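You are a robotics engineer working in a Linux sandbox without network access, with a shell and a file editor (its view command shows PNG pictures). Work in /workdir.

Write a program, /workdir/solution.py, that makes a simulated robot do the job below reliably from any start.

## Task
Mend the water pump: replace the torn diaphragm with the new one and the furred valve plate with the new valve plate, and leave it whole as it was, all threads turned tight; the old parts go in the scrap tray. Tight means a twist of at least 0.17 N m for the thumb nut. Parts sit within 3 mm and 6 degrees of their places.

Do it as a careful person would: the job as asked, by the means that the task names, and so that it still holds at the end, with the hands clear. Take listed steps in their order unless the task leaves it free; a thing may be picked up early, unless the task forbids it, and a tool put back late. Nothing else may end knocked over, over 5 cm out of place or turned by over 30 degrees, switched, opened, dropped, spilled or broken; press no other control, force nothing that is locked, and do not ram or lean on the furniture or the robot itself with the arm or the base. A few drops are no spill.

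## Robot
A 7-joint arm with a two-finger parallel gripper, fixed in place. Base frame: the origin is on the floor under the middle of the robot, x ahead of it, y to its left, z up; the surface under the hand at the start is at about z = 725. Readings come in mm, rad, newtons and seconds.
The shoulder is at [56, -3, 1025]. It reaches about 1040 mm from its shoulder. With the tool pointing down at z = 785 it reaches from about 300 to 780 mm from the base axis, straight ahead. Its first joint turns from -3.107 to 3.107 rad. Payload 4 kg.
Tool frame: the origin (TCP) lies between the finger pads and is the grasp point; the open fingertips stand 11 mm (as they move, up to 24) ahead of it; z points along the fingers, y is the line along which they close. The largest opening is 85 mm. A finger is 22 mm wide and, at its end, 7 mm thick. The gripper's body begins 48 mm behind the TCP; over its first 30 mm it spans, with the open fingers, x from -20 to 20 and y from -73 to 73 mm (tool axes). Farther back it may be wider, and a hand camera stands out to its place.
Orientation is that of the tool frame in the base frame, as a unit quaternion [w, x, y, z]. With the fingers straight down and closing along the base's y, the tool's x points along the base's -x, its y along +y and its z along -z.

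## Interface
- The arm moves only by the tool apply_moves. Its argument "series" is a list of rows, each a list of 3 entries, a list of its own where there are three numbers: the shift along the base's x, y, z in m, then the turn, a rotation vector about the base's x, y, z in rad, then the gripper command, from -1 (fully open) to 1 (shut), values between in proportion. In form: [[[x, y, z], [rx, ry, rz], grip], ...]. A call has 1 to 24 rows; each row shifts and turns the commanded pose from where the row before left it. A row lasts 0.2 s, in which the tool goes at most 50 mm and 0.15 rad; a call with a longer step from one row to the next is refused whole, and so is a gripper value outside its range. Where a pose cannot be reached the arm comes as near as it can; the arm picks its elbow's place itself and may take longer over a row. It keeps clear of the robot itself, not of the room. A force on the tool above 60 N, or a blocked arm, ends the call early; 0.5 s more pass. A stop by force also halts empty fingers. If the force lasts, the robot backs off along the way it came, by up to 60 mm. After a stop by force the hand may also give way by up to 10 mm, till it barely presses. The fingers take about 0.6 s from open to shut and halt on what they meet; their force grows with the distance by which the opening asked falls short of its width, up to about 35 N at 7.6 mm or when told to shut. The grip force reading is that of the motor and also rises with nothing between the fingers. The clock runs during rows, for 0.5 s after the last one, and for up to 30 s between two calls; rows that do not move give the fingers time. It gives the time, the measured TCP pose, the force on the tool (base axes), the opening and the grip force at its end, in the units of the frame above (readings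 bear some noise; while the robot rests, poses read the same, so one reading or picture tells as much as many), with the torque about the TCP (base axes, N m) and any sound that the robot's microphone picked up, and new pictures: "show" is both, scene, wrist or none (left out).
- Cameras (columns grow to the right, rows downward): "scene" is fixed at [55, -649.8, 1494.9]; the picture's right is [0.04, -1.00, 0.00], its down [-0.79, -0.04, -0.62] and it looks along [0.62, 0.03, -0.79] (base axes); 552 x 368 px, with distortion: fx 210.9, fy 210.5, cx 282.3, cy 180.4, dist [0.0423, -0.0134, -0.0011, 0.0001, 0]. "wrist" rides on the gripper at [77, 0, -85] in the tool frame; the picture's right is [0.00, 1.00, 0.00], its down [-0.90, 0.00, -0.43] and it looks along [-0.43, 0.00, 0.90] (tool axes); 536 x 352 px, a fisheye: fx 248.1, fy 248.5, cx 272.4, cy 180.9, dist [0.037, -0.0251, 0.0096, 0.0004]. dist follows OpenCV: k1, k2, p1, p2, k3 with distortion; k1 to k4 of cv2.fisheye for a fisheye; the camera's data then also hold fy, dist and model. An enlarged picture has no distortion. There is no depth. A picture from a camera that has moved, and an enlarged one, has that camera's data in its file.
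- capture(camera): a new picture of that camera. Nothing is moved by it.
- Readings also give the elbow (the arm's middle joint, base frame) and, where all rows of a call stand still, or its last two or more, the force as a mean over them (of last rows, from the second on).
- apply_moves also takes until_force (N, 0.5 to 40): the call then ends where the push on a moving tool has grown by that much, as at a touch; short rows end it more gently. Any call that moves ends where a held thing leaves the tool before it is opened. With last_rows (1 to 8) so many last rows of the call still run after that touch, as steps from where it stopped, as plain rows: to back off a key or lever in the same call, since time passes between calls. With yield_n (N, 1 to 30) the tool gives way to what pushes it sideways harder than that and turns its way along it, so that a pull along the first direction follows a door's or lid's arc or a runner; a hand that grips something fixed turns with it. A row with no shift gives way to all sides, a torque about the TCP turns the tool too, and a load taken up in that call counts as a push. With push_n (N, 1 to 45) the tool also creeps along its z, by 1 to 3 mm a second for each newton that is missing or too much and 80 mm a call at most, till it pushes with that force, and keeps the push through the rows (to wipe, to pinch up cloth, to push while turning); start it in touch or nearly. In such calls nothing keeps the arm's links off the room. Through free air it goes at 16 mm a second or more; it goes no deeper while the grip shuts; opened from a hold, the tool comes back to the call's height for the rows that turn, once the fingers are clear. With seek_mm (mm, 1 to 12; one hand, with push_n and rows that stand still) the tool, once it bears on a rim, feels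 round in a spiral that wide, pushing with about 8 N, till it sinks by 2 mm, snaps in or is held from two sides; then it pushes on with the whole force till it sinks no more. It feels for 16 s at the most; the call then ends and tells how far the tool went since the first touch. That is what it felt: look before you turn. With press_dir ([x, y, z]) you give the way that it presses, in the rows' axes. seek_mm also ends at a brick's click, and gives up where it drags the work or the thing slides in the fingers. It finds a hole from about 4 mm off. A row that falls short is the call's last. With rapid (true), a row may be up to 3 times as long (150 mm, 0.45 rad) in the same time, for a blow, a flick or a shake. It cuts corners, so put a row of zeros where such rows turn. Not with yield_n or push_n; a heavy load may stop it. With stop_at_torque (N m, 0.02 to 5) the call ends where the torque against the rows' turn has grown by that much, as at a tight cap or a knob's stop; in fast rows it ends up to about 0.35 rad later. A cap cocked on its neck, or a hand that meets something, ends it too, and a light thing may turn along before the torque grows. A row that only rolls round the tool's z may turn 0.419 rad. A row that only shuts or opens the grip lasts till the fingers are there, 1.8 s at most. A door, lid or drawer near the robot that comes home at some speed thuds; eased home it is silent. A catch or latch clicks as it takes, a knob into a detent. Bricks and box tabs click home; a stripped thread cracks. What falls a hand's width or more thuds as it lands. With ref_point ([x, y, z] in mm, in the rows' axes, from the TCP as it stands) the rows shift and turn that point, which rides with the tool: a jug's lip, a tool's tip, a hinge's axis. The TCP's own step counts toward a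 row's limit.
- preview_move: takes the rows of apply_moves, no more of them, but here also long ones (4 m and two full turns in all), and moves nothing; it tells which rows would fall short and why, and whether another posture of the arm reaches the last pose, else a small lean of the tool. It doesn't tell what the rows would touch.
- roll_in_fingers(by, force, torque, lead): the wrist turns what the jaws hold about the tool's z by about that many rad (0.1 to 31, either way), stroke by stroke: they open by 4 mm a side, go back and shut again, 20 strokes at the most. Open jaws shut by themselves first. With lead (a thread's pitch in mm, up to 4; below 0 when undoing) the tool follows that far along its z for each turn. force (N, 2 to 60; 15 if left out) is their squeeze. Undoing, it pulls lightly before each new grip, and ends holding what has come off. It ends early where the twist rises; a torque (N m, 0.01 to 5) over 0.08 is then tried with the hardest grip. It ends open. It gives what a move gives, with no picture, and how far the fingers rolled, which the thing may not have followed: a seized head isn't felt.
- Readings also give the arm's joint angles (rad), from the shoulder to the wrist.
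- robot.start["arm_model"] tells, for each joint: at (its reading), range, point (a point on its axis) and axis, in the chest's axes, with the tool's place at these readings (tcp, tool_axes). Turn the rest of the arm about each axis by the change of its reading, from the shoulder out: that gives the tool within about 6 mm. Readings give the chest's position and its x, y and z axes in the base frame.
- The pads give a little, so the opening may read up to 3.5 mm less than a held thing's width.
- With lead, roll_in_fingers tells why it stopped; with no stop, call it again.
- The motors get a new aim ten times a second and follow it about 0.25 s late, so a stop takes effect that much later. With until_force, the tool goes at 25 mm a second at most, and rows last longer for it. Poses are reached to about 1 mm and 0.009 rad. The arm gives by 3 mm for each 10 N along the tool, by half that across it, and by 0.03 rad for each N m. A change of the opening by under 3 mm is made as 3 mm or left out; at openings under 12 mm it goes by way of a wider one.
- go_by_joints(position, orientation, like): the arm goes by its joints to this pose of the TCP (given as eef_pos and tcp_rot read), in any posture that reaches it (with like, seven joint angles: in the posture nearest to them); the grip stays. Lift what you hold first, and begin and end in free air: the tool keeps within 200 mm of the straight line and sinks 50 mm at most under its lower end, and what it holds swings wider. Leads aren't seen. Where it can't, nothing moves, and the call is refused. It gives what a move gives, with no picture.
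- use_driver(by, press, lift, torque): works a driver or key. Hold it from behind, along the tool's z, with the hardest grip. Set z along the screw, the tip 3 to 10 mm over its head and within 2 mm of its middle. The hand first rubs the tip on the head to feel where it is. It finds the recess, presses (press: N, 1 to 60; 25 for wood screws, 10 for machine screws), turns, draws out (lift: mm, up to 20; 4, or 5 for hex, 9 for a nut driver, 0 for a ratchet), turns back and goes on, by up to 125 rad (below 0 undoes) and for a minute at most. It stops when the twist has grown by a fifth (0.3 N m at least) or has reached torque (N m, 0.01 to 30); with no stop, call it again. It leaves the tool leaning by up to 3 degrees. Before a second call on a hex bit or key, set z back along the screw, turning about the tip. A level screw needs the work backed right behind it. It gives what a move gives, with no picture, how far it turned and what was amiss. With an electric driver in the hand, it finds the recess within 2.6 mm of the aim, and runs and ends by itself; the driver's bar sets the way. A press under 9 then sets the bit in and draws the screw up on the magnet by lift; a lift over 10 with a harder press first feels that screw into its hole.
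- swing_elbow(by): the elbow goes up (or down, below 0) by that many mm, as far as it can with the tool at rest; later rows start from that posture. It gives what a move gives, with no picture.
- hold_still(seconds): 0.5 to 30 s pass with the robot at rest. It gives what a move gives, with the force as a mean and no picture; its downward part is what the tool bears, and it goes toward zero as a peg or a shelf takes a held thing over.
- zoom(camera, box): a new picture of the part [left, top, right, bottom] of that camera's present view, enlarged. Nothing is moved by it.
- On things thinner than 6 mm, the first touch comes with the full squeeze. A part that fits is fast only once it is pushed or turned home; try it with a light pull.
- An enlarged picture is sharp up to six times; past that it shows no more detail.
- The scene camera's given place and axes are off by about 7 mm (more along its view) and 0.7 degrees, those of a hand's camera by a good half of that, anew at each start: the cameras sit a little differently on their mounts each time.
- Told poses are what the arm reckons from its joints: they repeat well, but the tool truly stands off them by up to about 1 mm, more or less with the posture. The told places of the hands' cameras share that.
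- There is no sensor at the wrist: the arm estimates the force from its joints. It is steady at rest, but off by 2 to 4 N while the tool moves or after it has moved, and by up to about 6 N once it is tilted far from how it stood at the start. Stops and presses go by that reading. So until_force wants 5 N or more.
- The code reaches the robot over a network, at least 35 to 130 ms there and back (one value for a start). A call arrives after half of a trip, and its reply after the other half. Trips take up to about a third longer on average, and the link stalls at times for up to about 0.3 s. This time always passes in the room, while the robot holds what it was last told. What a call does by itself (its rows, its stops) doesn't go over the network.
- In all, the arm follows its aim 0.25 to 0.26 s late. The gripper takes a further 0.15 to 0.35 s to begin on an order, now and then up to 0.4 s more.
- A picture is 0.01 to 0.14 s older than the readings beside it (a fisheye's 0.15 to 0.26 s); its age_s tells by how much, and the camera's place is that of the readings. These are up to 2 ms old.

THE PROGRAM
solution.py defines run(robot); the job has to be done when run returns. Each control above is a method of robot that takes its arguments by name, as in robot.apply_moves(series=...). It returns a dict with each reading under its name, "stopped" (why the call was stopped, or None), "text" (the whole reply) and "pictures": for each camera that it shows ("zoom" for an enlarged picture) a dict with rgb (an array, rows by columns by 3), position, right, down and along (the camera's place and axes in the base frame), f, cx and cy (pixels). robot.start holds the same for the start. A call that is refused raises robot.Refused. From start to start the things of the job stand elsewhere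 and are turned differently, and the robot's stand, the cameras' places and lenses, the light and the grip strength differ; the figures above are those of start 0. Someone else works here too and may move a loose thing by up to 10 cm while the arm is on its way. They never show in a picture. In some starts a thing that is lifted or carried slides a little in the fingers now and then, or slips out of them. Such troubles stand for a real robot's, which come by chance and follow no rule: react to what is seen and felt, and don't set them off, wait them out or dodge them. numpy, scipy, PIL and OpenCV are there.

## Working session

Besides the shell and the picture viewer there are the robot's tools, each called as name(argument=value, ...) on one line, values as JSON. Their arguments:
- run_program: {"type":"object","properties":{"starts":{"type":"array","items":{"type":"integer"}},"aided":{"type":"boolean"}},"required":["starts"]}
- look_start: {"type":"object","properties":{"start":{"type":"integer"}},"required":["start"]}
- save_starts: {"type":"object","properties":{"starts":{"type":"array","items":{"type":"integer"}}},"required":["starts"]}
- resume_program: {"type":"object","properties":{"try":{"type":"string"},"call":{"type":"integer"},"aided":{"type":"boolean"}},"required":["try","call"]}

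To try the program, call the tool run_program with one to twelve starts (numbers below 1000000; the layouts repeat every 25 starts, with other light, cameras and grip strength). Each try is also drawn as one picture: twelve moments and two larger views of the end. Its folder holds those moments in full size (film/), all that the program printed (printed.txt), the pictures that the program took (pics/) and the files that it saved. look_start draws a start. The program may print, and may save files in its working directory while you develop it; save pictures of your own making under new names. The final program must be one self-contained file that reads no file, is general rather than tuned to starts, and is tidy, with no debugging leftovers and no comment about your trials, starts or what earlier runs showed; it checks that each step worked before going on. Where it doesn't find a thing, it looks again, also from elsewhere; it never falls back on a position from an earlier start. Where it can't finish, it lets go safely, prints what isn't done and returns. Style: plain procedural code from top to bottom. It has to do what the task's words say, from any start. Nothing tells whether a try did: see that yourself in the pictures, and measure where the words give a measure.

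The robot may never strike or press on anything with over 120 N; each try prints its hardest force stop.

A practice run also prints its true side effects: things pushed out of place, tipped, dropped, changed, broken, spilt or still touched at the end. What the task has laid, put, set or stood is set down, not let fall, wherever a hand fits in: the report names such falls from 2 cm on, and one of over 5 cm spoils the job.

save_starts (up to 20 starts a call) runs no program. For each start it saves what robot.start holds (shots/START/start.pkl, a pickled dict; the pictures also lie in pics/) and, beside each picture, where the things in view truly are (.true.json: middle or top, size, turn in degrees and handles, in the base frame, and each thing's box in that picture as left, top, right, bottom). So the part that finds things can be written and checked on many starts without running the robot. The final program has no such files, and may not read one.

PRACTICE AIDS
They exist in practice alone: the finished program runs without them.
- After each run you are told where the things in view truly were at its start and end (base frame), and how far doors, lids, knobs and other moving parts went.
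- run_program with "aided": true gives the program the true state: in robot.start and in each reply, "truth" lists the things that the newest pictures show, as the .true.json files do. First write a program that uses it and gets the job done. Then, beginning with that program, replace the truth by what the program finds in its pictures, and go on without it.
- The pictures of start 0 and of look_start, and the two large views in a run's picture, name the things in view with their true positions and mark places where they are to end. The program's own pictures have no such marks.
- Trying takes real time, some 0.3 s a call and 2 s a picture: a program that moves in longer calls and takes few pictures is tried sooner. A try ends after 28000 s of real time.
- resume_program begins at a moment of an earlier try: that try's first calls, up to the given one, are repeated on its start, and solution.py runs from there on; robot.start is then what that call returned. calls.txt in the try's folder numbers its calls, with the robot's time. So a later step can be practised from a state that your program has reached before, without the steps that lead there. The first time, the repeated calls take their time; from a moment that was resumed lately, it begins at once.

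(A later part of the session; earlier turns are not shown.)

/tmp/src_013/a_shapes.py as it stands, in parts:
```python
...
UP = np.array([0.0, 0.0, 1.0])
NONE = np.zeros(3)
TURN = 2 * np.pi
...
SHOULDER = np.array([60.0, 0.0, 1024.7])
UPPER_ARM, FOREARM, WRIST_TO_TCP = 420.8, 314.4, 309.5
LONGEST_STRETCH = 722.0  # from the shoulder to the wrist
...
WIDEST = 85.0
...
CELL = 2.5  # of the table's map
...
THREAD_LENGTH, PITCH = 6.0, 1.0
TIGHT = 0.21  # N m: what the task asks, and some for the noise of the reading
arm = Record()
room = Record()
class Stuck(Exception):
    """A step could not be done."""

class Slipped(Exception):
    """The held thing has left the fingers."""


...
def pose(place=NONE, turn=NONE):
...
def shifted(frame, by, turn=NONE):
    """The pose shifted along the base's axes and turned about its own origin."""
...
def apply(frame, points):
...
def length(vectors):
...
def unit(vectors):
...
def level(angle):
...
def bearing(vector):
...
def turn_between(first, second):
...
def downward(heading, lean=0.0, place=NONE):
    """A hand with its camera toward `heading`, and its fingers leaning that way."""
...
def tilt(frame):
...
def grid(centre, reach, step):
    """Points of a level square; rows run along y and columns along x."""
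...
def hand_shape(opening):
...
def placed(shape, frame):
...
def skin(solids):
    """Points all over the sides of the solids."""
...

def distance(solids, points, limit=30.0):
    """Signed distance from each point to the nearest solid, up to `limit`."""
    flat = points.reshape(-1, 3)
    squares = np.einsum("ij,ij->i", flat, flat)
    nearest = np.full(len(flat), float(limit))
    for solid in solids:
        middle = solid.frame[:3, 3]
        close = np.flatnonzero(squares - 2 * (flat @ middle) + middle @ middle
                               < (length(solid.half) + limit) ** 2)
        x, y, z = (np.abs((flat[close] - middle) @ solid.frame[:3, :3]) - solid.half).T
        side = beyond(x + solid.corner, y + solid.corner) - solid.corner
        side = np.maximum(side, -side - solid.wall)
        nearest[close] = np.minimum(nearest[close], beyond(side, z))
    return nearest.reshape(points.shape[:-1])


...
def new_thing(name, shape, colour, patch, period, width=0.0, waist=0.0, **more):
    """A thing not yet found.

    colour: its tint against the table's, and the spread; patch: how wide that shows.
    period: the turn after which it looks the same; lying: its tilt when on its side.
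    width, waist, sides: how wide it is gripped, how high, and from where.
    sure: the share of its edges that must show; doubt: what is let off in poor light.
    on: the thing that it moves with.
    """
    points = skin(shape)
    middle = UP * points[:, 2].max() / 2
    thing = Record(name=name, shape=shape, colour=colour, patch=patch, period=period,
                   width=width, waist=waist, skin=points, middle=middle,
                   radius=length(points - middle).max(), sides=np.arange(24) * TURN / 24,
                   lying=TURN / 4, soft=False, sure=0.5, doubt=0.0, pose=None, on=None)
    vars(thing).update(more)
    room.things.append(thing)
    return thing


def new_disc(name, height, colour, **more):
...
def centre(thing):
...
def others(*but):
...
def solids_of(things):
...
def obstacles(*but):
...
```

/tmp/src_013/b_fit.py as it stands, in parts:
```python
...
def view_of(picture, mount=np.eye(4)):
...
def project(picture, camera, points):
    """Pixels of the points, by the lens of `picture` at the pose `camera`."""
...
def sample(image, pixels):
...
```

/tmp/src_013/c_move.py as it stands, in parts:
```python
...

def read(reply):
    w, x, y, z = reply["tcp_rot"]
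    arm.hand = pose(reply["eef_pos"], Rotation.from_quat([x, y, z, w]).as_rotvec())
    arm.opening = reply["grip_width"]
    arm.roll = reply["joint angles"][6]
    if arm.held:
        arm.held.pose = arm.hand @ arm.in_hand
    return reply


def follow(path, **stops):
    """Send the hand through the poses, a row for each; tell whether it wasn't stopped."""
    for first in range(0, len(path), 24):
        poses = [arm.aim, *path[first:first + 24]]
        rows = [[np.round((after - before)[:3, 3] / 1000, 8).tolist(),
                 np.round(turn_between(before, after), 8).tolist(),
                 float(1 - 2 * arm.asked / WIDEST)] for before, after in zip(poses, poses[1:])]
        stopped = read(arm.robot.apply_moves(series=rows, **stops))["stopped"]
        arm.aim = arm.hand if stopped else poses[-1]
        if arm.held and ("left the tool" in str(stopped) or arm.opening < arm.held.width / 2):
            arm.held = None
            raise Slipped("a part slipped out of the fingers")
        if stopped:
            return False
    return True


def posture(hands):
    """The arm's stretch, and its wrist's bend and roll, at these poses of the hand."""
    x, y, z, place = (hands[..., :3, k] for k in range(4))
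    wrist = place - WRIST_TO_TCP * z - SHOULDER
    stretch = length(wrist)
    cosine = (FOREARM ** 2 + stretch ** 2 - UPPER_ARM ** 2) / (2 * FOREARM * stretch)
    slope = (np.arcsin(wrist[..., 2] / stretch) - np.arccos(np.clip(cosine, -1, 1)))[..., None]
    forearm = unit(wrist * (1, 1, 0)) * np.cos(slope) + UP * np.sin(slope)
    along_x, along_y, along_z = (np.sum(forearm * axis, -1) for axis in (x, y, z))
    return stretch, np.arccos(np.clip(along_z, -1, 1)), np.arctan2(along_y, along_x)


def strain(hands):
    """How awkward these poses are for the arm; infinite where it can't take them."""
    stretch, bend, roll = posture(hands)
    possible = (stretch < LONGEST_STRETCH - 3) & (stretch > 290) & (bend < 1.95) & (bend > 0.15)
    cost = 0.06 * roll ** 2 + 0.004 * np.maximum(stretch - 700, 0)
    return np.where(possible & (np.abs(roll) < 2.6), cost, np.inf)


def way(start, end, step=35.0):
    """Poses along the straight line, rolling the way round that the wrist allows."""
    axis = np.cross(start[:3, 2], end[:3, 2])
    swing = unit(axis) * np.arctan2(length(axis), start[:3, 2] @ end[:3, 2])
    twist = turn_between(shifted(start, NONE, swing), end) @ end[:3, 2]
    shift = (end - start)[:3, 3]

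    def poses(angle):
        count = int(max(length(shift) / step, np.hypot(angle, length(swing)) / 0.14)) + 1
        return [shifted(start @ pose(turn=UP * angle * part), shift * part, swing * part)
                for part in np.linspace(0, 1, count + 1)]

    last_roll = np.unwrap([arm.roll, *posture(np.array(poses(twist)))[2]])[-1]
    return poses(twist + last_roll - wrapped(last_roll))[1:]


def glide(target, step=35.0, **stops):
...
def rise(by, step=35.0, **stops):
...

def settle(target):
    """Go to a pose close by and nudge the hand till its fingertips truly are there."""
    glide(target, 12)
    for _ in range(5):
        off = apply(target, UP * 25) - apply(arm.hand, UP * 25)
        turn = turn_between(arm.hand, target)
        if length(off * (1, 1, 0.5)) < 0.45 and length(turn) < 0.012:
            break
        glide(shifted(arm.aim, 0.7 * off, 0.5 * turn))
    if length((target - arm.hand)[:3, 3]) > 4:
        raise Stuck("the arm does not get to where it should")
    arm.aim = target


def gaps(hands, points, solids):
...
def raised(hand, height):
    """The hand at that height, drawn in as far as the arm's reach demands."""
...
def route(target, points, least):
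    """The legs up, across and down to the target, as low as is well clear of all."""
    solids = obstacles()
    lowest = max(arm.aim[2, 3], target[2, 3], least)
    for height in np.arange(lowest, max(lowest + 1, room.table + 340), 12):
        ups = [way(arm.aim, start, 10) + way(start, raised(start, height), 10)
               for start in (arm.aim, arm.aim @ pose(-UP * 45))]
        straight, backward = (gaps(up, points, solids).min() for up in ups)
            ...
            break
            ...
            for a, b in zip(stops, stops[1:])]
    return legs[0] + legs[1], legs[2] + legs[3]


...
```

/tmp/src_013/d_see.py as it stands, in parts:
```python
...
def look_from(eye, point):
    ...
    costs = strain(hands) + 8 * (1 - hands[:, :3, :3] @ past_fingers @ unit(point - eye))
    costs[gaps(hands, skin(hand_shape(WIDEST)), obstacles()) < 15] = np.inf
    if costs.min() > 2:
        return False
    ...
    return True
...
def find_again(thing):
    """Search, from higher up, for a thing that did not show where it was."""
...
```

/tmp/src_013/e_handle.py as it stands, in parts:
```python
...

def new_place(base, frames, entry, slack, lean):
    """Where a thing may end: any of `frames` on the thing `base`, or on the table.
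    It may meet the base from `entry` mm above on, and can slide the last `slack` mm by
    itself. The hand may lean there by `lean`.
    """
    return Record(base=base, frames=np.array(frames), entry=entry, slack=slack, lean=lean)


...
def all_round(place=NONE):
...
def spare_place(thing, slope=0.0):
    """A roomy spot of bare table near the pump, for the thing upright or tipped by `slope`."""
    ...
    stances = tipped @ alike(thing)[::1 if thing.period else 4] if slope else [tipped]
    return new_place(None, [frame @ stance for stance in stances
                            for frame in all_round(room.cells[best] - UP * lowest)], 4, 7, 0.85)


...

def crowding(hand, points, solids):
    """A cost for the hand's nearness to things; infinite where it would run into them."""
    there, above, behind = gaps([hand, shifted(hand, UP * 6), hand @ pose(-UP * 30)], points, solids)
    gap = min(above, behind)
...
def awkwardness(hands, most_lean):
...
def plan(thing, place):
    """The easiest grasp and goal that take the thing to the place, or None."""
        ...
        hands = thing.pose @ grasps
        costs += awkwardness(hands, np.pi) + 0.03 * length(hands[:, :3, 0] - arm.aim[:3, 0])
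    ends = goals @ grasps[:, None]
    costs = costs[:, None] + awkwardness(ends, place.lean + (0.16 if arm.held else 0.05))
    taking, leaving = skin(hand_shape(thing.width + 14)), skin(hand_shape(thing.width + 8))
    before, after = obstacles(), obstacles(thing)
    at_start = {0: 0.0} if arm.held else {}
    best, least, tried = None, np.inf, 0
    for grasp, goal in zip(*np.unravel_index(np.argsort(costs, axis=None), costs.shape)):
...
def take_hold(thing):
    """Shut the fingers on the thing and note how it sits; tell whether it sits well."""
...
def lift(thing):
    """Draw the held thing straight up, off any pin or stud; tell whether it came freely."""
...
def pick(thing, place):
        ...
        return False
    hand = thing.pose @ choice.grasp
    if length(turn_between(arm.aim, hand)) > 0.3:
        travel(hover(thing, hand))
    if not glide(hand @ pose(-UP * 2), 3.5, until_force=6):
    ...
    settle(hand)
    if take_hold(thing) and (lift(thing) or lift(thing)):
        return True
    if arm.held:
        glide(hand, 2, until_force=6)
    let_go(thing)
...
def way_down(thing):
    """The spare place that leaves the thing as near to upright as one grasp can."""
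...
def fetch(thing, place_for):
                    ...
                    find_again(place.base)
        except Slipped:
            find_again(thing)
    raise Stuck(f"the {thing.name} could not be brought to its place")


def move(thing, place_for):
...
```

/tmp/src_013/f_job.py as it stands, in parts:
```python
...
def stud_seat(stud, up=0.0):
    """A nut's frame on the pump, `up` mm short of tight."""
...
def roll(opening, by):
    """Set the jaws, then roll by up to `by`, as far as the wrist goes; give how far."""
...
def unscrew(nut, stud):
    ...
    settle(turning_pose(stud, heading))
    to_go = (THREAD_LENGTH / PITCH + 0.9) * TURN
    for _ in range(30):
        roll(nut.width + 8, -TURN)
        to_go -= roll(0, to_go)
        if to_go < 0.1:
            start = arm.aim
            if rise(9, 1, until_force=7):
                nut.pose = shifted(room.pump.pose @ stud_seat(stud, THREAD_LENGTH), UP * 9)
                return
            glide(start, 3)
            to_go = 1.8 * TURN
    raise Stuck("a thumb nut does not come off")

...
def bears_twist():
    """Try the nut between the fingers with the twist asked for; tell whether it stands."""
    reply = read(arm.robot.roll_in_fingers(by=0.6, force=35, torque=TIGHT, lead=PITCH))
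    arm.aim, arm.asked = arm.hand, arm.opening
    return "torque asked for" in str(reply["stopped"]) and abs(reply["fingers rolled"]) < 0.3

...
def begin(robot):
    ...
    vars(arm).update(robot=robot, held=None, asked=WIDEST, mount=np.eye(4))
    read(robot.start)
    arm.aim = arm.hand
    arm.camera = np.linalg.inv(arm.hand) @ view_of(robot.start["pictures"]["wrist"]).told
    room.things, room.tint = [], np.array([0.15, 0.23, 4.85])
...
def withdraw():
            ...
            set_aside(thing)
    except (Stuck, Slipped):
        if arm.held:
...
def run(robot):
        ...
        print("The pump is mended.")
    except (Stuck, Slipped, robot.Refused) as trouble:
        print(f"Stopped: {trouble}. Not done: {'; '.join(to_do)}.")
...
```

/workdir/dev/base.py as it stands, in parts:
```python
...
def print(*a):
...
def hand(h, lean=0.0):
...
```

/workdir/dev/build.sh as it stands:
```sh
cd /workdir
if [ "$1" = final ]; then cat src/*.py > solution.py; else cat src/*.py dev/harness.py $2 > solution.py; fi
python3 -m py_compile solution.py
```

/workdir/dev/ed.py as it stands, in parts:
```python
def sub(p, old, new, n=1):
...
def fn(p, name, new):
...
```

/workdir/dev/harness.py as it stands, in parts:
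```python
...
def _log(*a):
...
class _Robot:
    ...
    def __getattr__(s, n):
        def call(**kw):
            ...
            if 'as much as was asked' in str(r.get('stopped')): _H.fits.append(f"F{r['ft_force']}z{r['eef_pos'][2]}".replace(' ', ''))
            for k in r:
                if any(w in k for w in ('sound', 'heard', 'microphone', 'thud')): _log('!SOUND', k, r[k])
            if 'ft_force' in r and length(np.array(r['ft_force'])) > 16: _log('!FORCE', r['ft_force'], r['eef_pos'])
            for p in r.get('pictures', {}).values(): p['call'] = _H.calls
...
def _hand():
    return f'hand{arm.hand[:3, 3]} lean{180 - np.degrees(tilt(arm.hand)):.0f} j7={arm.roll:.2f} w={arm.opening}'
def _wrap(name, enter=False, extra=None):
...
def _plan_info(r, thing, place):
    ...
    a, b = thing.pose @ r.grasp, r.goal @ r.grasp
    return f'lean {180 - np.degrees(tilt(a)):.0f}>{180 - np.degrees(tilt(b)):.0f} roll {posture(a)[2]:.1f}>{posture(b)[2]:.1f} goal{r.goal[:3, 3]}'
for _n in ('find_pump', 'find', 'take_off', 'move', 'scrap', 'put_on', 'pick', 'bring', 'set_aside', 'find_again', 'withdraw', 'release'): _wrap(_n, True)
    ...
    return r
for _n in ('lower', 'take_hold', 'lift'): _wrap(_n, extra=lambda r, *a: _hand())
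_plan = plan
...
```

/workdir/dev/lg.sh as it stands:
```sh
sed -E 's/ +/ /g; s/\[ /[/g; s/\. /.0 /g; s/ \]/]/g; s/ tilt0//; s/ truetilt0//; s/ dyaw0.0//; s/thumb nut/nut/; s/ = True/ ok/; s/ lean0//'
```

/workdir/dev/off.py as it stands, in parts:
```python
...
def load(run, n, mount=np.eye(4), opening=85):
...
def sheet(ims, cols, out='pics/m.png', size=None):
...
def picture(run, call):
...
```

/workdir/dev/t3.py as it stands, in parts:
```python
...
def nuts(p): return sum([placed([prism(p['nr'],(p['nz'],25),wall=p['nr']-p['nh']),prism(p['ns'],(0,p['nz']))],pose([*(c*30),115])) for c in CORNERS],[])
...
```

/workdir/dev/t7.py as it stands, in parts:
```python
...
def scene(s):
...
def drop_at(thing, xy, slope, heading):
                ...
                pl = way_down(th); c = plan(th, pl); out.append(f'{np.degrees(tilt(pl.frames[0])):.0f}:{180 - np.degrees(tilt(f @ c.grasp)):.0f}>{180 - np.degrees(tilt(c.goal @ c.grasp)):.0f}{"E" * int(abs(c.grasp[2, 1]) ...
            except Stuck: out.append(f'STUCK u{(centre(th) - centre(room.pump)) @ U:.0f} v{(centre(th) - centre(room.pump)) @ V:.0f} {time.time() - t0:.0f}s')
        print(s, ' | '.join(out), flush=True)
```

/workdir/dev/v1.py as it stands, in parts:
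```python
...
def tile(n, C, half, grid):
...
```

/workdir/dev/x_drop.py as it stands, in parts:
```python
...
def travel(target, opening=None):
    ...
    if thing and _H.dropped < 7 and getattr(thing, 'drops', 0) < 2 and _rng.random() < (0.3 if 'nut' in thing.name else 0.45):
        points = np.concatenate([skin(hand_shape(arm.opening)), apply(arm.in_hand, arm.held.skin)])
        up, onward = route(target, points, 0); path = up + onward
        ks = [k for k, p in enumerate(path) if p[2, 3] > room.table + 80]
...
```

```bash
cd /workdir && python3 - <<'E'
exec(open('dev/ed.py').read())
C='src/c_move.py'; D='src/d_see.py'; H='src/e_handle.py'; A='src/a_shapes.py'; J='src/f_job.py'
fn(C,'read','''
def read(reply):
    """Note the arm's state from a reply; tell whether the move ran to its end."""
    w, x, y, z = reply["tcp_rot"]
    arm.hand = pose(reply["eef_pos"], Rotation.from_quat([x, y, z, w]).as_rotvec())
    arm.aim = arm.hand
    arm.opening = reply["grip_width"]
    arm.swing, arm.roll = reply["joint angles"][2], reply["joint angles"][6]
    if arm.held:
        arm.held.pose = arm.hand @ arm.in_hand
        if "left the tool" in str(reply["stopped"]) or arm.opening < arm.held.width / 2:
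            arm.held = None
            raise Slipped("a part slipped out of the fingers")
    return not reply["stopped"] and "out of reach" not in reply["text"]
''')
fn(C,'follow','''
def follow(path, **stops):
    """Send the hand through the poses, a row for each; tell whether it wasn't stopped."""
    for first in range(0, len(path), 24):
        poses = [arm.aim, *path[first:first + 24]]
        rows = [[np.round((after - before)[:3, 3] / 1000, 8).tolist(),
                 np.round(turn_between(before, after), 8).tolist(),
                 float(1 - 2 * arm.asked / WIDEST)] for before, after in zip(poses, poses[1:])]
        if not read(arm.robot.apply_moves(series=rows, **stops)):
            return False
        arm.aim = poses[-1]
    return True
''')
fn(C,'posture','''
def posture(hands):
    """The arm's stretch, and its wrist's bend, nod and roll, at these poses of the hand.

    The nod is the part of the bend that goes downward from the forearm.
    """
    x, y, z, place = (hands[..., :3, k] for k in range(4))
    wrist = place - WRIST_TO_TCP * z - SHOULDER
    stretch, outward = length(wrist), unit(wrist * (1, 1, 0))
    cosine = (FOREARM ** 2 + stretch ** 2 - UPPER_ARM ** 2) / (2 * FOREARM * stretch)
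    slope = (np.arcsin(wrist[..., 2] / stretch) - np.arccos(np.clip(cosine, -1, 1)))[..., None]
    forearm = outward * np.cos(slope) + UP * np.sin(slope)
    below = outward * np.sin(slope) - UP * np.cos(slope)
    along_x, along_y, along_z = (np.sum(forearm * axis, -1) for axis in (x, y, z))
    return Record(stretch=stretch, bend=np.arccos(np.clip(along_z, -1, 1)),
                  nod=np.arctan2(np.sum(below * z, -1), along_z), roll=np.arctan2(along_y, along_x))
''')
fn(C,'strain','''
def strain(hands):
    """How awkward these poses are for the arm; infinite where it can't take them."""
    joints = posture(hands)
    possible = ((joints.stretch < LONGEST_STRETCH - 3) & (joints.stretch > 290)
                & (joints.bend < 1.95) & (joints.nod > 0.12) & (np.abs(joints.roll) < 2.6))
    cost = 0.06 * joints.roll ** 2 + 0.004 * np.maximum(joints.stretch - 700, 0)
    return np.where(possible, cost + np.maximum(0.35 - joints.nod, 0), np.inf)
''')
sub(C,'*posture(np.array(poses(twist)))[2]]','*posture(np.array(poses(twist))).roll]')
fn(C,'settle','''
def settle(target):
    """Go to a pose close by, and nudge the hand till its fingertips truly are there."""
    glide(target, 12)
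    for _ in range(5):
        off = apply(target, UP * 25) - apply(arm.hand, UP * 25)
        turn = turn_between(arm.hand, target)
        if length(off * (1, 1, 0.5)) < 0.45 and length(turn) < 0.012:
            break
        glide(shifted(arm.aim, 0.7 * off, 0.5 * turn))
    if not is_at(target, 4):
        raise Blocked("the arm does not get to where it should")
    arm.aim = target
''')
sub(C,'''def settle(target):''','''def is_at(target, margin):
    return (length((target - arm.hand)[:3, 3]) < margin
            and length(turn_between(arm.hand, target)) < 0.03 * margin)


def settle(target):''')
fn(C,'gaps','''
def gaps(hands, moving, fixed):
    """How near the body `moving`, riding on each of the hands, comes to the body `fixed`."""
    hands = np.array(hands)
    turns, places = hands[:, :3, :3], hands[:, None, :3, 3]
    riding = moving.skin @ np.swapaxes(turns, 1, 2) + places
    close = np.all((fixed.skin > riding.min((0, 1)) - 20) & (fixed.skin < riding.max((0, 1)) + 20), 1)
    return np.hstack([distance(fixed.shape, riding, 20),
                      distance(moving.shape, (fixed.skin[close] - places) @ turns, 20)]).min(1)
''')
fn(C,'route','''
def route(target, moving, least):
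    """The legs up, across and down to the target, as low as is well clear of all."""
    fixed = body(obstacles())
    lowest = max(arm.aim[2, 3], target[2, 3], least)
    for height in np.arange(lowest, max(lowest + 1, room.table + 340), 12):
        ups = [way(arm.aim, start, 10) + way(start, raised(start, height), 10)
               for start in (arm.aim, arm.aim @ pose(-UP * 45))]
        straight, backward = (gaps(up, moving, fixed).min() for up in ups)
        start = arm.aim @ pose(-UP * 45) if straight < min(3, backward - 1) else arm.aim
        stops = [arm.aim, start, raised(start, height), raised(target, height), target]
        if gaps([stops[2], *way(stops[2], stops[3], 10)], moving, fixed).min() > 12:
            break
    legs = [way(a, b) + [b] if np.abs(a - b).max() > 1e-6 else []
            for a, b in zip(stops, stops[1:])]
    return legs[0] + legs[1], legs[2], legs[3]
''')
fn(C,'travel','''
def unwind():
    """Rise into free air, and there bring the arm back to its plain posture."""
    glide(raised(arm.aim, room.table + 320))
    if arm.hand[2, 3] < room.table + 230:
        return
    outward = bearing(arm.hand[:3, 3] - SHOULDER)
    place = SHOULDER * (1, 1, 0) + 450 * level(outward) + UP * (room.table + 340)
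    x, y, z, w = Rotation.from_matrix(downward(outward)[:3, :3]).as_quat().tolist()
    try:
        read(arm.robot.go_by_joints(position=place.tolist(), orientation=[w, x, y, z],
                                    like=[float(outward), 0.3, 0, 1.45, 0, 1.4, 0]))
    except arm.robot.Refused:
        glide(downward(outward, 0, place))


def travel(target, opening=None):
    """Go to a pose anywhere; the jaws take up the opening on the way."""
    opening = arm.asked if opening is None else opening
    moving = body(hand_shape(arm.opening)
                  + (placed(arm.held.shape, arm.in_hand) if arm.held else hand_shape(opening)))
    for attempt in range(4):
        if attempt > 1 or abs(arm.swing) > 1.1 or abs(arm.roll - posture(arm.hand).roll) > 1.0:
            unwind()
        up, across, down = route(target, moving, room.table + 250 if attempt else 0)
        if follow(up):
            arm.asked = opening
            if (follow(across) and is_at(arm.aim, 8)
                    and follow(down + [target]) and is_at(target, 7)):
                return
    raise Blocked("the arm's way is blocked")
''')
sub(A,'''class Slipped(Exception):''','''class Blocked(Stuck):
    """The arm did not get to a pose."""


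class Slipped(Stuck):''')
sub(A,'''def distance(solids, points, limit=30.0):''','''def body(shape):
    return Record(shape=shape, skin=skin(shape))


def distance(solids, points, limit=30.0):''')
sub(D,'gaps(hands, skin(hand_shape(WIDEST)), obstacles())','gaps(hands, body(hand_shape(WIDEST)), body(obstacles()))')
sub(H,'def crowding(hand, points, solids):','def crowding(hand, moving, fixed):')
sub(H,'hand @ pose(-UP * 30)], points, solids)','hand @ pose(-UP * 30)], moving, fixed)')
sub(H,'''    taking, leaving = skin(hand_shape(thing.width + 14)), skin(hand_shape(thing.width + 8))
    before, after = obstacles(), obstacles(thing)
''','''    taking, leaving = body(hand_shape(thing.width + 14)), body(hand_shape(thing.width + 8))
    before, after = body(obstacles()), body(obstacles(thing))
''')
sub(J,'''    reply = read(arm.robot.roll_in_fingers(by=0.6, force=35, torque=TIGHT, lead=PITCH))
    arm.aim, arm.asked = arm.hand, arm.opening
''','''    reply = arm.robot.roll_in_fingers(by=0.6, force=35, torque=TIGHT, lead=PITCH)
    read(reply)
    arm.asked = arm.opening
''')
sub(J,'''    read(robot.start)
    arm.aim = arm.hand
''','''    read(robot.start)
''')
sub(J,'''    to_go = (THREAD_LENGTH / PITCH + 0.9) * TURN
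    for _ in range(30):
        roll(nut.width + 8, -TURN)
        to_go -= roll(0, to_go)
        if to_go < 0.1:
            start = arm.aim
            if rise(9, 1, until_force=7):
                nut.pose = shifted(room.pump.pose @ stud_seat(stud, THREAD_LENGTH), UP * 9)
                return
            glide(start, 3)
            to_go = 1.8 * TURN
''','''    to_go = THREAD_LENGTH / PITCH * TURN - 0.4  # the last stroke frees it, so it is never let go loose
    for _ in range(24):
        roll(nut.width + 8, -TURN)
        if to_go > 0.3:
            to_go -= roll(0, to_go)
            continue
        roll(0, TURN)
        start = arm.aim
        if rise(9, 1, until_force=7):
            nut.pose = shifted(room.pump.pose @ stud_seat(stud, THREAD_LENGTH), UP * 9)
            return
        glide(start, 3)
''')
sub(J,'except (Stuck, Slipped):','except Stuck:')
sub(J,'except (Stuck, Slipped, robot.Refused) as trouble:','except (Stuck, robot.Refused) as trouble:')
sub('dev/harness.py','{posture(a)[2]:.1f}>{posture(b)[2]:.1f}','{posture(a).roll:.1f}>{posture(b).roll:.1f}')
sub('dev/t6.py','{posture(a)[2]:.1f}>{posture(b)[2]:.1f}','{posture(a).roll:.1f}>{posture(b).roll:.1f}')
sub('dev/harness.py','j7={arm.roll:.2f}','j3={arm.swing:.2f} j7={arm.roll:.2f}/{posture(arm.hand).roll:.2f}')
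sub('dev/harness.py',"            for k in r:\n","            for k in r:\n                if 'out of reach' in k: _log('!SHORT', r[k], r['joint angles'])\n")
sub('dev/harness.py',"for _n in ('lower', 'take_hold', 'lift')","_unwind = unwind\ndef unwind():\n    _log('!UNWIND', _hand()); _unwind()\nfor _n in ('lower', 'take_hold', 'lift')")
sub('dev/x_drop.py','''        points = np.concatenate([skin(hand_shape(arm.opening)), apply(arm.in_hand, arm.held.skin)])
        up, onward = route(target, points, 0); path = up + onward''','''        path = sum(route(target, body(hand_shape(arm.opening) + placed(arm.held.shape, arm.in_hand)), 0), [])''')
E
grep -n "arm.aim = " src/*.py; python3 - <<'E'
import pickle
s=pickle.load(open('/workdir/shots/0/start.pkl','rb')); print(repr(s['text'][:1500]))
E
cd dev && python3 t6.py
```

```text
src/c_move.py:7:    arm.aim = arm.hand
src/c_move.py:27:        arm.aim = poses[-1]
src/c_move.py:102:    arm.aim = target
'clock: 0.0\neef_pos: [306.3, -350.1, 1065.2]\ntcp_rot: [0.0, 0.0, 1.0, 0.0]\nft_force: [0.1, -0.5, -0.2]\nft_torque: [0.07, 0.02, 0.0]\ngrip_width: 85.2\ngrasp_force: 0.0\njoint angles: [-0.962, 0.286, 0.0, 1.457, 0.0, 1.398, -2.18]\nelbow: [124.0, -100.0, 1428.8]\nchest position: [-0.1, 0.1, 1024.7]\nchest axes: [[1.0, 0.0, 0.0], [0.0, 1.0, 0.0], [0.0, 0.0, 1.0]]'
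0 0deg r-0.1>0.1 0.1s | 15deg r-0.5>0.1 0.1s | 0deg r-0.2>0.5 0.5s | 10deg r0.1>-0.0 0.2s
1 0deg r0.8>0.3 0.1s | 0deg r-0.5>0.3 0.1s | 5deg r0.3>0.2 0.3s | 10deg r0.3>0.1 0.2s
2 0deg r-0.1>0.3 0.1s | 0deg r-0.8>0.6 0.1s | 0deg r0.0>-0.1 0.4s | 10deg r0.4>0.5 0.2s
3 0deg r-0.4>0.1 0.1s | 0deg r0.5>-0.2 0.1s | 5deg r0.1>0.0 0.3s | 10deg r0.1>1.1 0.4s
4 0deg r0.3>0.4 0.1s | 0deg r0.4>0.1 0.1s | 0deg r0.1>0.0 0.3s | 10deg r0.5>0.6 0.2s
5 0deg r-0.9>0.2 0.1s | 20deg r0.3>-0.0 0.1s | 10deg r0.3>0.2 0.3s | 20deg r0.4>0.1 0.2s
6 0deg r-0.4>0.4 0.1s | 0deg r-0.1>0.1 0.1s | 5deg r0.4>0.3 0.4s | 10deg r0.5>-0.1 0.2s
7 0deg r0.2>0.1 0.1s | 0deg r-0.3>0.1 0.1s | 0deg r-0.1>0.1 0.3s | 0deg r0.1>0.6 0.2s
8 0deg r-0.9>0.2 0.1s | 0deg r-0.4>0.2 0.1s | 0deg r-0.0>-0.0 0.3s | 0deg r0.2>0.7 0.2s
9 0deg r0.1>0.3 0.1s | 0deg r0.7>0.1 0.1s | 0deg r0.1>-0.0 0.3s | 5deg r0.4>0.5 0.2s
10 0deg r-0.3>0.1 0.1s | 0deg r0.2>-0.1 0.1s | 0deg r-0.1>0.1 0.3s | 0deg r0.1>0.7 0.2s
11 0deg r-0.5>0.3 0.1s | 5deg r-0.0>0.3 0.1s | 0deg r0.0>-0.1 0.3s | 10deg r0.4>0.5 0.2s
1770
```

```bash
cd /workdir && python3 - <<'E'
exec(open('dev/ed.py').read())
C='src/c_move.py'; D='src/d_see.py'; H='src/e_handle.py'; A='src/a_shapes.py'; J='src/f_job.py'
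sub(C,'return legs[0] + legs[1], legs[2], legs[3]','return legs[0] + legs[1], legs[2] + legs[3]')
sub(C,'''        up, across, down = route(''','''        up, onward = route(''')
sub(C,'''            if (follow(across) and is_at(arm.aim, 8)
                    and follow(down + [target]) and is_at(target, 7)):
''','''            if follow(onward + [target]) and is_at(target, 7):
''')
sub(H,'''    itself. The hand may lean there by `lean`.
    """
    return Record(base=base, frames=np.array(frames), entry=entry, slack=slack, lean=lean)
''','''    itself. The hand may lean there by `lean`. Some frames may cost more than others.
    """
    return Record(base=base, frames=np.array(frames), entry=entry, slack=slack, lean=lean,
                  costs=costs)
''')
sub(H,'def new_place(base, frames, entry, slack, lean):','def new_place(base, frames, entry, slack, lean, costs=0.0):')
sub(H,'''    return new_place(None, [frame @ stance for stance in stances
                            for frame in all_round(room.cells[best] - UP * lowest)], 4, 7, 0.85)
''','''    frames = all_round(room.cells[best] - UP * lowest)
    later = np.tile(righting_costs(thing, frames @ tipped), len(stances)) if 1 < slope < 2 else 0.0
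    return new_place(None, [frame @ stance for stance in stances for frame in frames],
                     4, 7, 0.85, later)


def righting_costs(thing, frames):
    """How hard it will be to stand the thing up from each of these poses on its side."""
    moving, fixed = body(hand_shape(thing.width + 14)), body(solids_of(others(thing)))
    costs = []
    for frame in frames:
        top, above = bearing(frame[:3, 2]), apply(frame, UP * thing.waist) + UP * 15
        hand = downward(top + np.pi, 0.7, above)
        costs.append(min(4, strain(hand) + crowding(hand, moving, fixed)))
    return costs
''')
sub(H,'''        costs += awkwardness(hands, np.pi) + 0.03 * length(hands[:, :3, 0] - arm.aim[:3, 0])
    ends = goals @ grasps[:, None]
    costs = costs[:, None] + awkwardness(ends, place.lean + (0.16 if arm.held else 0.05))
''','''        costs += awkwardness(hands, np.pi) + 0.03 * length(hands[:, :3, 0] - arm.aim[:3, 0])
        for miss in thing.misses:
            costs += 2 * (length(hands[:, :3, :3] - miss[:3, :3]).max(1) < 0.35)
    ends = goals @ grasps[:, None]
    most_lean = place.lean + (0.16 if arm.held else 0.05)
    costs = costs[:, None] + place.costs + awkwardness(ends, most_lean)
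''')
sub(H,'''    hand = thing.pose @ choice.grasp
    if length(turn_between(arm.aim, hand)) > 0.3:''','''    hand = thing.pose @ choice.grasp
    thing.misses.append(hand)
    if length(turn_between(arm.aim, hand)) > 0.3:''')
sub(H,'''    if take_hold(thing) and (lift(thing) or lift(thing)):
        return True
''','''    if take_hold(thing) and (lift(thing) or lift(thing)):
        thing.misses.clear()
        return True
''')
sub(H,'''        except Slipped:
            find_again(thing)
    raise Stuck(f"the {thing.name} could not be brought''','''        except Slipped:
            find_again(thing)
        except Blocked:
            unwind()
    raise Stuck(f"the {thing.name} could not be brought''')
sub(A,'''    on: the thing that it moves with.
''','''    on: the thing that it moves with; misses: grasps that have not got it.
''')
sub(A,'''sure=0.5, doubt=0.0, pose=None, on=None)''','''sure=0.5, doubt=0.0, pose=None, on=None,
                   misses=[])''')
E
cd dev && (python3 t7.py 1 nut 1.31 > /tmp/a.txt & python3 t7.py 2 disc 3.1416 > /tmp/b.txt; wait; cat /tmp/a.txt /tmp/b.txt)
```

```text
0 9:15>51 1s | 0:35>40 0s | 9:20>46 1s | 75:25>25 5s | 0:35>40 0s
1 0:35>40 0s | 9:24>47 3s | 0:35>40 0s | STUCK u-58 v-19 15s | 75:0>0 1s
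2 0:35>40 0s | 9:24>47 3s | 0:40>35 0s | 9:20>46 1s | 0:35>40 0s
3 0:35>40 0s | 0:35>40 0s | 75:15>15E 4s | 0:30>45 1s | 9:24>47 1s
4 75:5>5 2s | 75:15>15 5s | 0:35>40 0s | 0:30>45 0s | 0:35>40 0s
5 75:18>18 5s | 0:35>40 0s | 0:35>40 0s | 0:25>50 1s | 75:18>18E 4s
6 9:24>47 1s | 75:16>16E 4s | 75:14>14 3s | 55:31>26 8s | 0:35>40 0s
7 75:29>29 1s | 9:24>47 1s | 0:35>40 0s | 75:0>0 3s | 0:30>45 0s
8 92:25>20E 15s | 0:35>40 0s | 9:20>46 1s | 9:24>47 1s | 9:24>47 1s
9 STUCK u-79 v-37 17s | 9:24>47 1s | 75:21>21 6s | 0:35>40 0s | 9:20>46 3s
10 0:35>40 0s | 0:35>40 0s | 75:10>10 5s | 75:35>35 8s | 0:25>50 0s
11 75:20>20 3s | 9:20>46 1s | 9:24>47 1s | 9:15>51 1s | 75:20>20 3s
0 STUCK u65 v-31 14s | 90:50>48 2s | STUCK u77 v-25 12s | 90:45>45 2s | 90:45>47 1s
1 124:20>39 3s | 107:30>44 2s | 90:40>50 1s | 90:45>45 1s | 107:35>40 2s
2 90:45>45 1s | 90:45>45 1s | 90:40>50 1s | 90:45>45 1s | 90:45>45 1s
3 90:45>45 1s | 90:40>50 1s | 90:40>50 1s | 90:45>45 1s | 90:45>45 1s
4 90:45>45 1s | 90:40>50 1s | 90:45>47 1s | 90:45>45 1s | 90:40>50 1s
5 90:45>45 2s | 90:45>45 2s | 90:50>48 1s | 107:35>44 3s | 107:30>48 4s
6 107:30>43 3s | 90:45>47 1s | 90:45>45 1s | 90:45>47 1s | 90:50>48 1s
7 90:45>47 1s | STUCK u-68 v-3 18s | 107:50>45 5s | 90:45>45 1s | 90:50>48 1s
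8 90:45>45 1s | 90:45>47 2s | 90:45>45 1s | 90:45>45 1s | 90:45>47 1s
9 90:50>48 1s | 90:40>50 1s | 90:45>47 1s | 107:35>40 2s | 90:40>50 1s
10 90:50>42 1s | 90:45>45 1s | 90:45>45 1s | 90:45>45 1s | 90:45>47 2s
11 90:50>48 1s | 90:50>48 1s | 90:45>45 1s | 90:45>45 1s | 90:50>48 2s
```

```bash
cd /workdir && cat > dev/t8.py <<'E'
from t7 import *
rng = np.random.default_rng(int(sys.argv[1])); kind, slope = sys.argv[2], float(sys.argv[3])
for s in range(12):
    scene(s); out = []
    th = room.nuts[0] if kind == 'nut' else new_disc('d', 10, None); th.on = None
    for n in room.nuts[1:1 + rng.integers(4)]: n.on = None; n.pose = spare_place(n).frames[0]
    while len(out) < 3:
        xy = room.pump.pose[:2, 3] + rng.normal(0, 150, 2); k = np.unravel_index(length(room.cells[..., :2] - xy).argmin(), room.top.shape)
        f = drop_at(th, xy, slope, rng.uniform(0, TURN)) if room.top[k] else None
        if f is None: continue
        th.pose = f; t0 = time.time(); steps = []
        try:
            while tilt(th.pose) > 0.2 and len(steps) < 6:
                pl = way_down(th); c = plan(th, pl); steps.append(f'{np.degrees(tilt(c.goal)):.0f}'); th.pose = c.goal
                if 0.2 < tilt(th.pose) < 3:
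                    m = centre(th); th.pose = pose(m, unit(np.cross(UP, th.pose[:3, 2])) * (th.lying - tilt(th.pose))) @ pose(-m) @ th.pose
                    th.pose = shifted(th.pose, UP * (725 - apply(th.pose, th.skin)[:, 2].min()))
        except Stuck: steps.append(f'STUCK u{(centre(th) - centre(room.pump)) @ U:.0f} v{(centre(th) - centre(room.pump)) @ V:.0f} out{length((centre(th) - SHOULDER)[:2]):.0f}')
        out.append('>'.join(steps))
    print(s, ' | '.join(out), flush=True)
E
cd dev && (python3 t8.py 1 nut 1.31 > /tmp/a.txt & python3 t8.py 2 disc 3.1416 > /tmp/b.txt; wait; paste /tmp/a.txt /tmp/b.txt | column -t -s$'\t')
```

```text
bash: column: command not found
```

```bash
cd /workdir && grep -H '!DROP' runs/013_*/log.txt | grep -v 'thumb nut' | sh dev/lg.sh | cut -c6-170
```

```text
013_start53/log.txt: 684 #243 !DROP pump head row 10/17 at[592.1 -223.0 891.3] err[-23.9 7.0 141.3] dyaw-6.1 pump [436.3 -463.6 788.0]
013_start53/log.txt: 800 #304 !DROP torn diaphragm row 0/13 at[435.0 -461.8 870.8] err[-1.0 2.2 58.8] dyaw-4.2 pump [435.6 -463.7 788.3]
013_start75/log.txt: 655 #227 !DROP pump head row 6/17 at[562.0 -362.6 890.8] err[1.0 -0.6 127.8] dyaw-18.6 truetilt22 pump [470.5 -499.3 787.9]
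013_start75/log.txt: 773 #290 !DROP torn diaphragm row 3/16 at[424.5 -548.7 870.8] err[36.5 21.3 130.8] dyaw28.3 truetilt159 pump [470.2 -499.2 788.2]
013_start75/log.txt: 869 #349 !DROP new valve plate row 8/20 at[506.9 -590.9 881.6] tilt3 err[-0.1 -0.9 150.6] dyaw-1.0 pump [470.1 -498.7 788.1]
013_start77/log.txt: 719 #275 !DROP pump head row 13/17 at[578.3 -349.2 829.2] tilt1 err[-1.7 3.8 79.2] dyaw1.9 pump [329.3 -498.8 788.5]
013_start77/log.txt: 802 #318 !DROP furred valve plate row 2/16 at[303.9 -521.3 873.2] err[118.9 20.7 137.2] dyaw-38.3 truetilt169 pump [328.3 -499.0 788.8]
013_start79/log.txt: 651 #261 !DROP furred valve plate row 8/16 at[83.7 -651.6 872.2] err[-34.3 -42.6 134.2] dyaw-7.3 truetilt166 pump [258.0 -496.7 787.9]
013_start80/log.txt: 680 #231 !DROP furred valve plate row 7/16 at[233.5 -687.1 871.7] err[1.5 3.9 140.7] dyaw-0.2 pump [398.4 -569.3 787.9]
013_start80/log.txt: 798 #309 !DROP new valve plate row 1/13 at[426.9 -724.6 803.3] err[-3.1 -2.6 72.3] dyaw-1.2 pump [398.5 -569.1 787.9]
013_start85/log.txt: 1110 #615 !DROP new diaphragm row 6/15 at[223.4 -406.5 867.9] err[0.4 2.5 137.9] dyaw-0.4 pump [361.4 -392.7 787.6]
013_start85/log.txt: 1176 #663 !DROP new valve plate row 5/12 at[416.6 -466.8 868.8] err[-1.4 0.2 137.8] dyaw1.9 pump [361.8 -392.4 787.6]
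013_start85/log.txt: 1202 #682 !DROP new valve plate row 4/11 at[417.9 -466.6 869.3] err[0.9 0.4 138.3] pump [361.8 -392.4 787.6]
013_start85/log.txt: 1249 #716 !DROP pump head row 1/13 at[426.9 -162.3 823.7] err[-1.1 -21.3 73.7] dyaw9.1 pump [361.8 -392.1 787.5]
013_start86/log.txt: 668 #253 !DROP furred valve plate row 13/16 at[103.4 -698.7 806.7] err[1.4 0.3 71.7] dyaw2.6 pump [329.0 -498.9 788.8]
```

```bash
cd /workdir && paste /tmp/a.txt /tmp/b.txt; cat > dev/t9.py <<'E'
from off import *
import re
def cases():
    for run in sorted(glob.glob('/workdir/runs/01[3-9]_*')):
        caps = [int(l.split()[0]) for l in open(f'{run}/calls.txt') if l.split()[-1] == 'capture']
        for l in open(f'{run}/log.txt'):
            if '!DROP' in l and ('plate' in l or 'diaphragm' in l):
                c = int(l.split()[1][1:]); at, e = (np.array(x.split(), float) for x in re.findall(r'(?:at|err)\[([^\]]*)\]', l))
                yield run, next(k for k in caps if k > c), at - e, l.split('!DROP')[1].split('row')[0]
def rings(view, points, radius):
    rgb = sample(view.picture["rgb"], project(view.picture, view.frame, points))
    shade = cv2.GaussianBlur(np.log(rgb.astype(np.float32) + 30), (0, 0), 0.8)
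    across, down = cv2.Sobel(shade, -1, 1, 0), cv2.Sobel(shade, -1, 0, 1)
    field = np.stack([(across ** 2 - down ** 2).sum(-1), 2 * (across * down).sum(-1)], -1)
    field /= (across ** 2 + down ** 2).sum(-1)[..., None] + G ** 2
    x, y, _ = np.moveaxis(grid(NONE, radius + 8, CELL), -1, 0)
    ring = np.exp(-((np.hypot(x, y) - radius) / 2.5) ** 2); a = 2 * np.arctan2(y, x)
    return sum(cv2.filter2D(field[..., k], -1, ring * w(a) / ring.sum()) for k, w in enumerate((np.cos, np.sin))), rgb
if __name__ == '__main__':
    G = float(sys.argv[1]); ims = []
    for run, call, true, name in cases():
        v = view_of(picture(run, call)); eye = v.frame[:3, 3]; p = eye + (true + UP * 5 - eye) * (731 - eye[2]) / (true[2] + 5 - eye[2])
        pts = grid(p, 300, CELL); sc, rgb = rings(v, pts, 29); s = sc.copy(); tops = []
        for k in range(8):
            i = np.unravel_index(s.argmax(), s.shape); d = length(pts[i] - p); tops.append(f'{s[i]:.2f}' + ('*' if d < 15 else '')); s[length(pts - pts[i]) < 30] = -1
            cv2.circle(rgb, (int(i[1]), int(i[0])), 2, (0, 255, 0), -1)
        print(run[-7:], call, name, ' '.join(tops)); ims.append(cv2.resize(rgb, None, fx=1.3, fy=1.3))
    sheet(ims, 4)
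E
cd dev; python3 t9.py 0.15
```

```text
0 75>0 | 75>0 | 75>0	0 90>0 | 90>0 | 90>9
1 0 | 75>0 | 0	1 90>0 | 124>0 | 90>0
2 92>0 | 75>0 | 9	2 90>0 | 90>90>0 | 90>0
3 9 | 0 | 9	3 107>0 | 90>0 | 90>0
4 9 | 0 | 9	4 90>0 | 90>0 | 90>0
5 0 | 9 | 0	5 90>9 | 90>9 | 90>9
6 0 | 0 | 0	6 90>9 | 90>9 | 90>9
7 75>0 | 0 | 9	7 90>0 | 90>0 | 90>0
8 0 | 0 | 9	8 90>0 | 90>0 | 90>0
9 75>0 | 75>0 | 9	9 124>0 | 90>0 | 90>0
10 0 | 75>0 | 0	10 90>90>90>90>90>90 | 90>90>90>90>90>90 | 90>90>90>90>90>90
11 0 | 75>75>75>75>75>75 | 0	11 90>0 | 90>0 | 90>0
start53 307  torn diaphragm  0.94 0.86 0.86 0.49 0.49 0.48 0.44* 0.40
start75 293  torn diaphragm  0.93 0.85 0.82* 0.55 0.51 0.46 0.45 0.44
start75 352  new valve plate  0.94 0.92* 0.59 0.57 0.49 0.48 0.46 0.43
start77 321  furred valve plate  0.92 0.82 0.75* 0.46 0.44 0.44 0.44 0.42
start79 264  furred valve plate  0.93 0.71* 0.70 0.49 0.48 0.47 0.43 0.42
start80 234  furred valve plate  0.94 0.90 0.76* 0.61 0.55 0.47 0.47 0.42
start80 312  new valve plate  0.94* 0.91 0.64 0.55 0.47 0.45 0.44 0.43
start85 618  new diaphragm  0.92 0.89* 0.86 0.81 0.53 0.47 0.46 0.46
start85 666  new valve plate  0.91* 0.81 0.54 0.54 0.43 0.42 0.41 0.41
start85 685  new valve plate  0.90* 0.83 0.55 0.52 0.45 0.42 0.41 0.41
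start86 256  furred valve plate  0.92 0.90 0.78* 0.60 0.49 0.48 0.47 0.43
```

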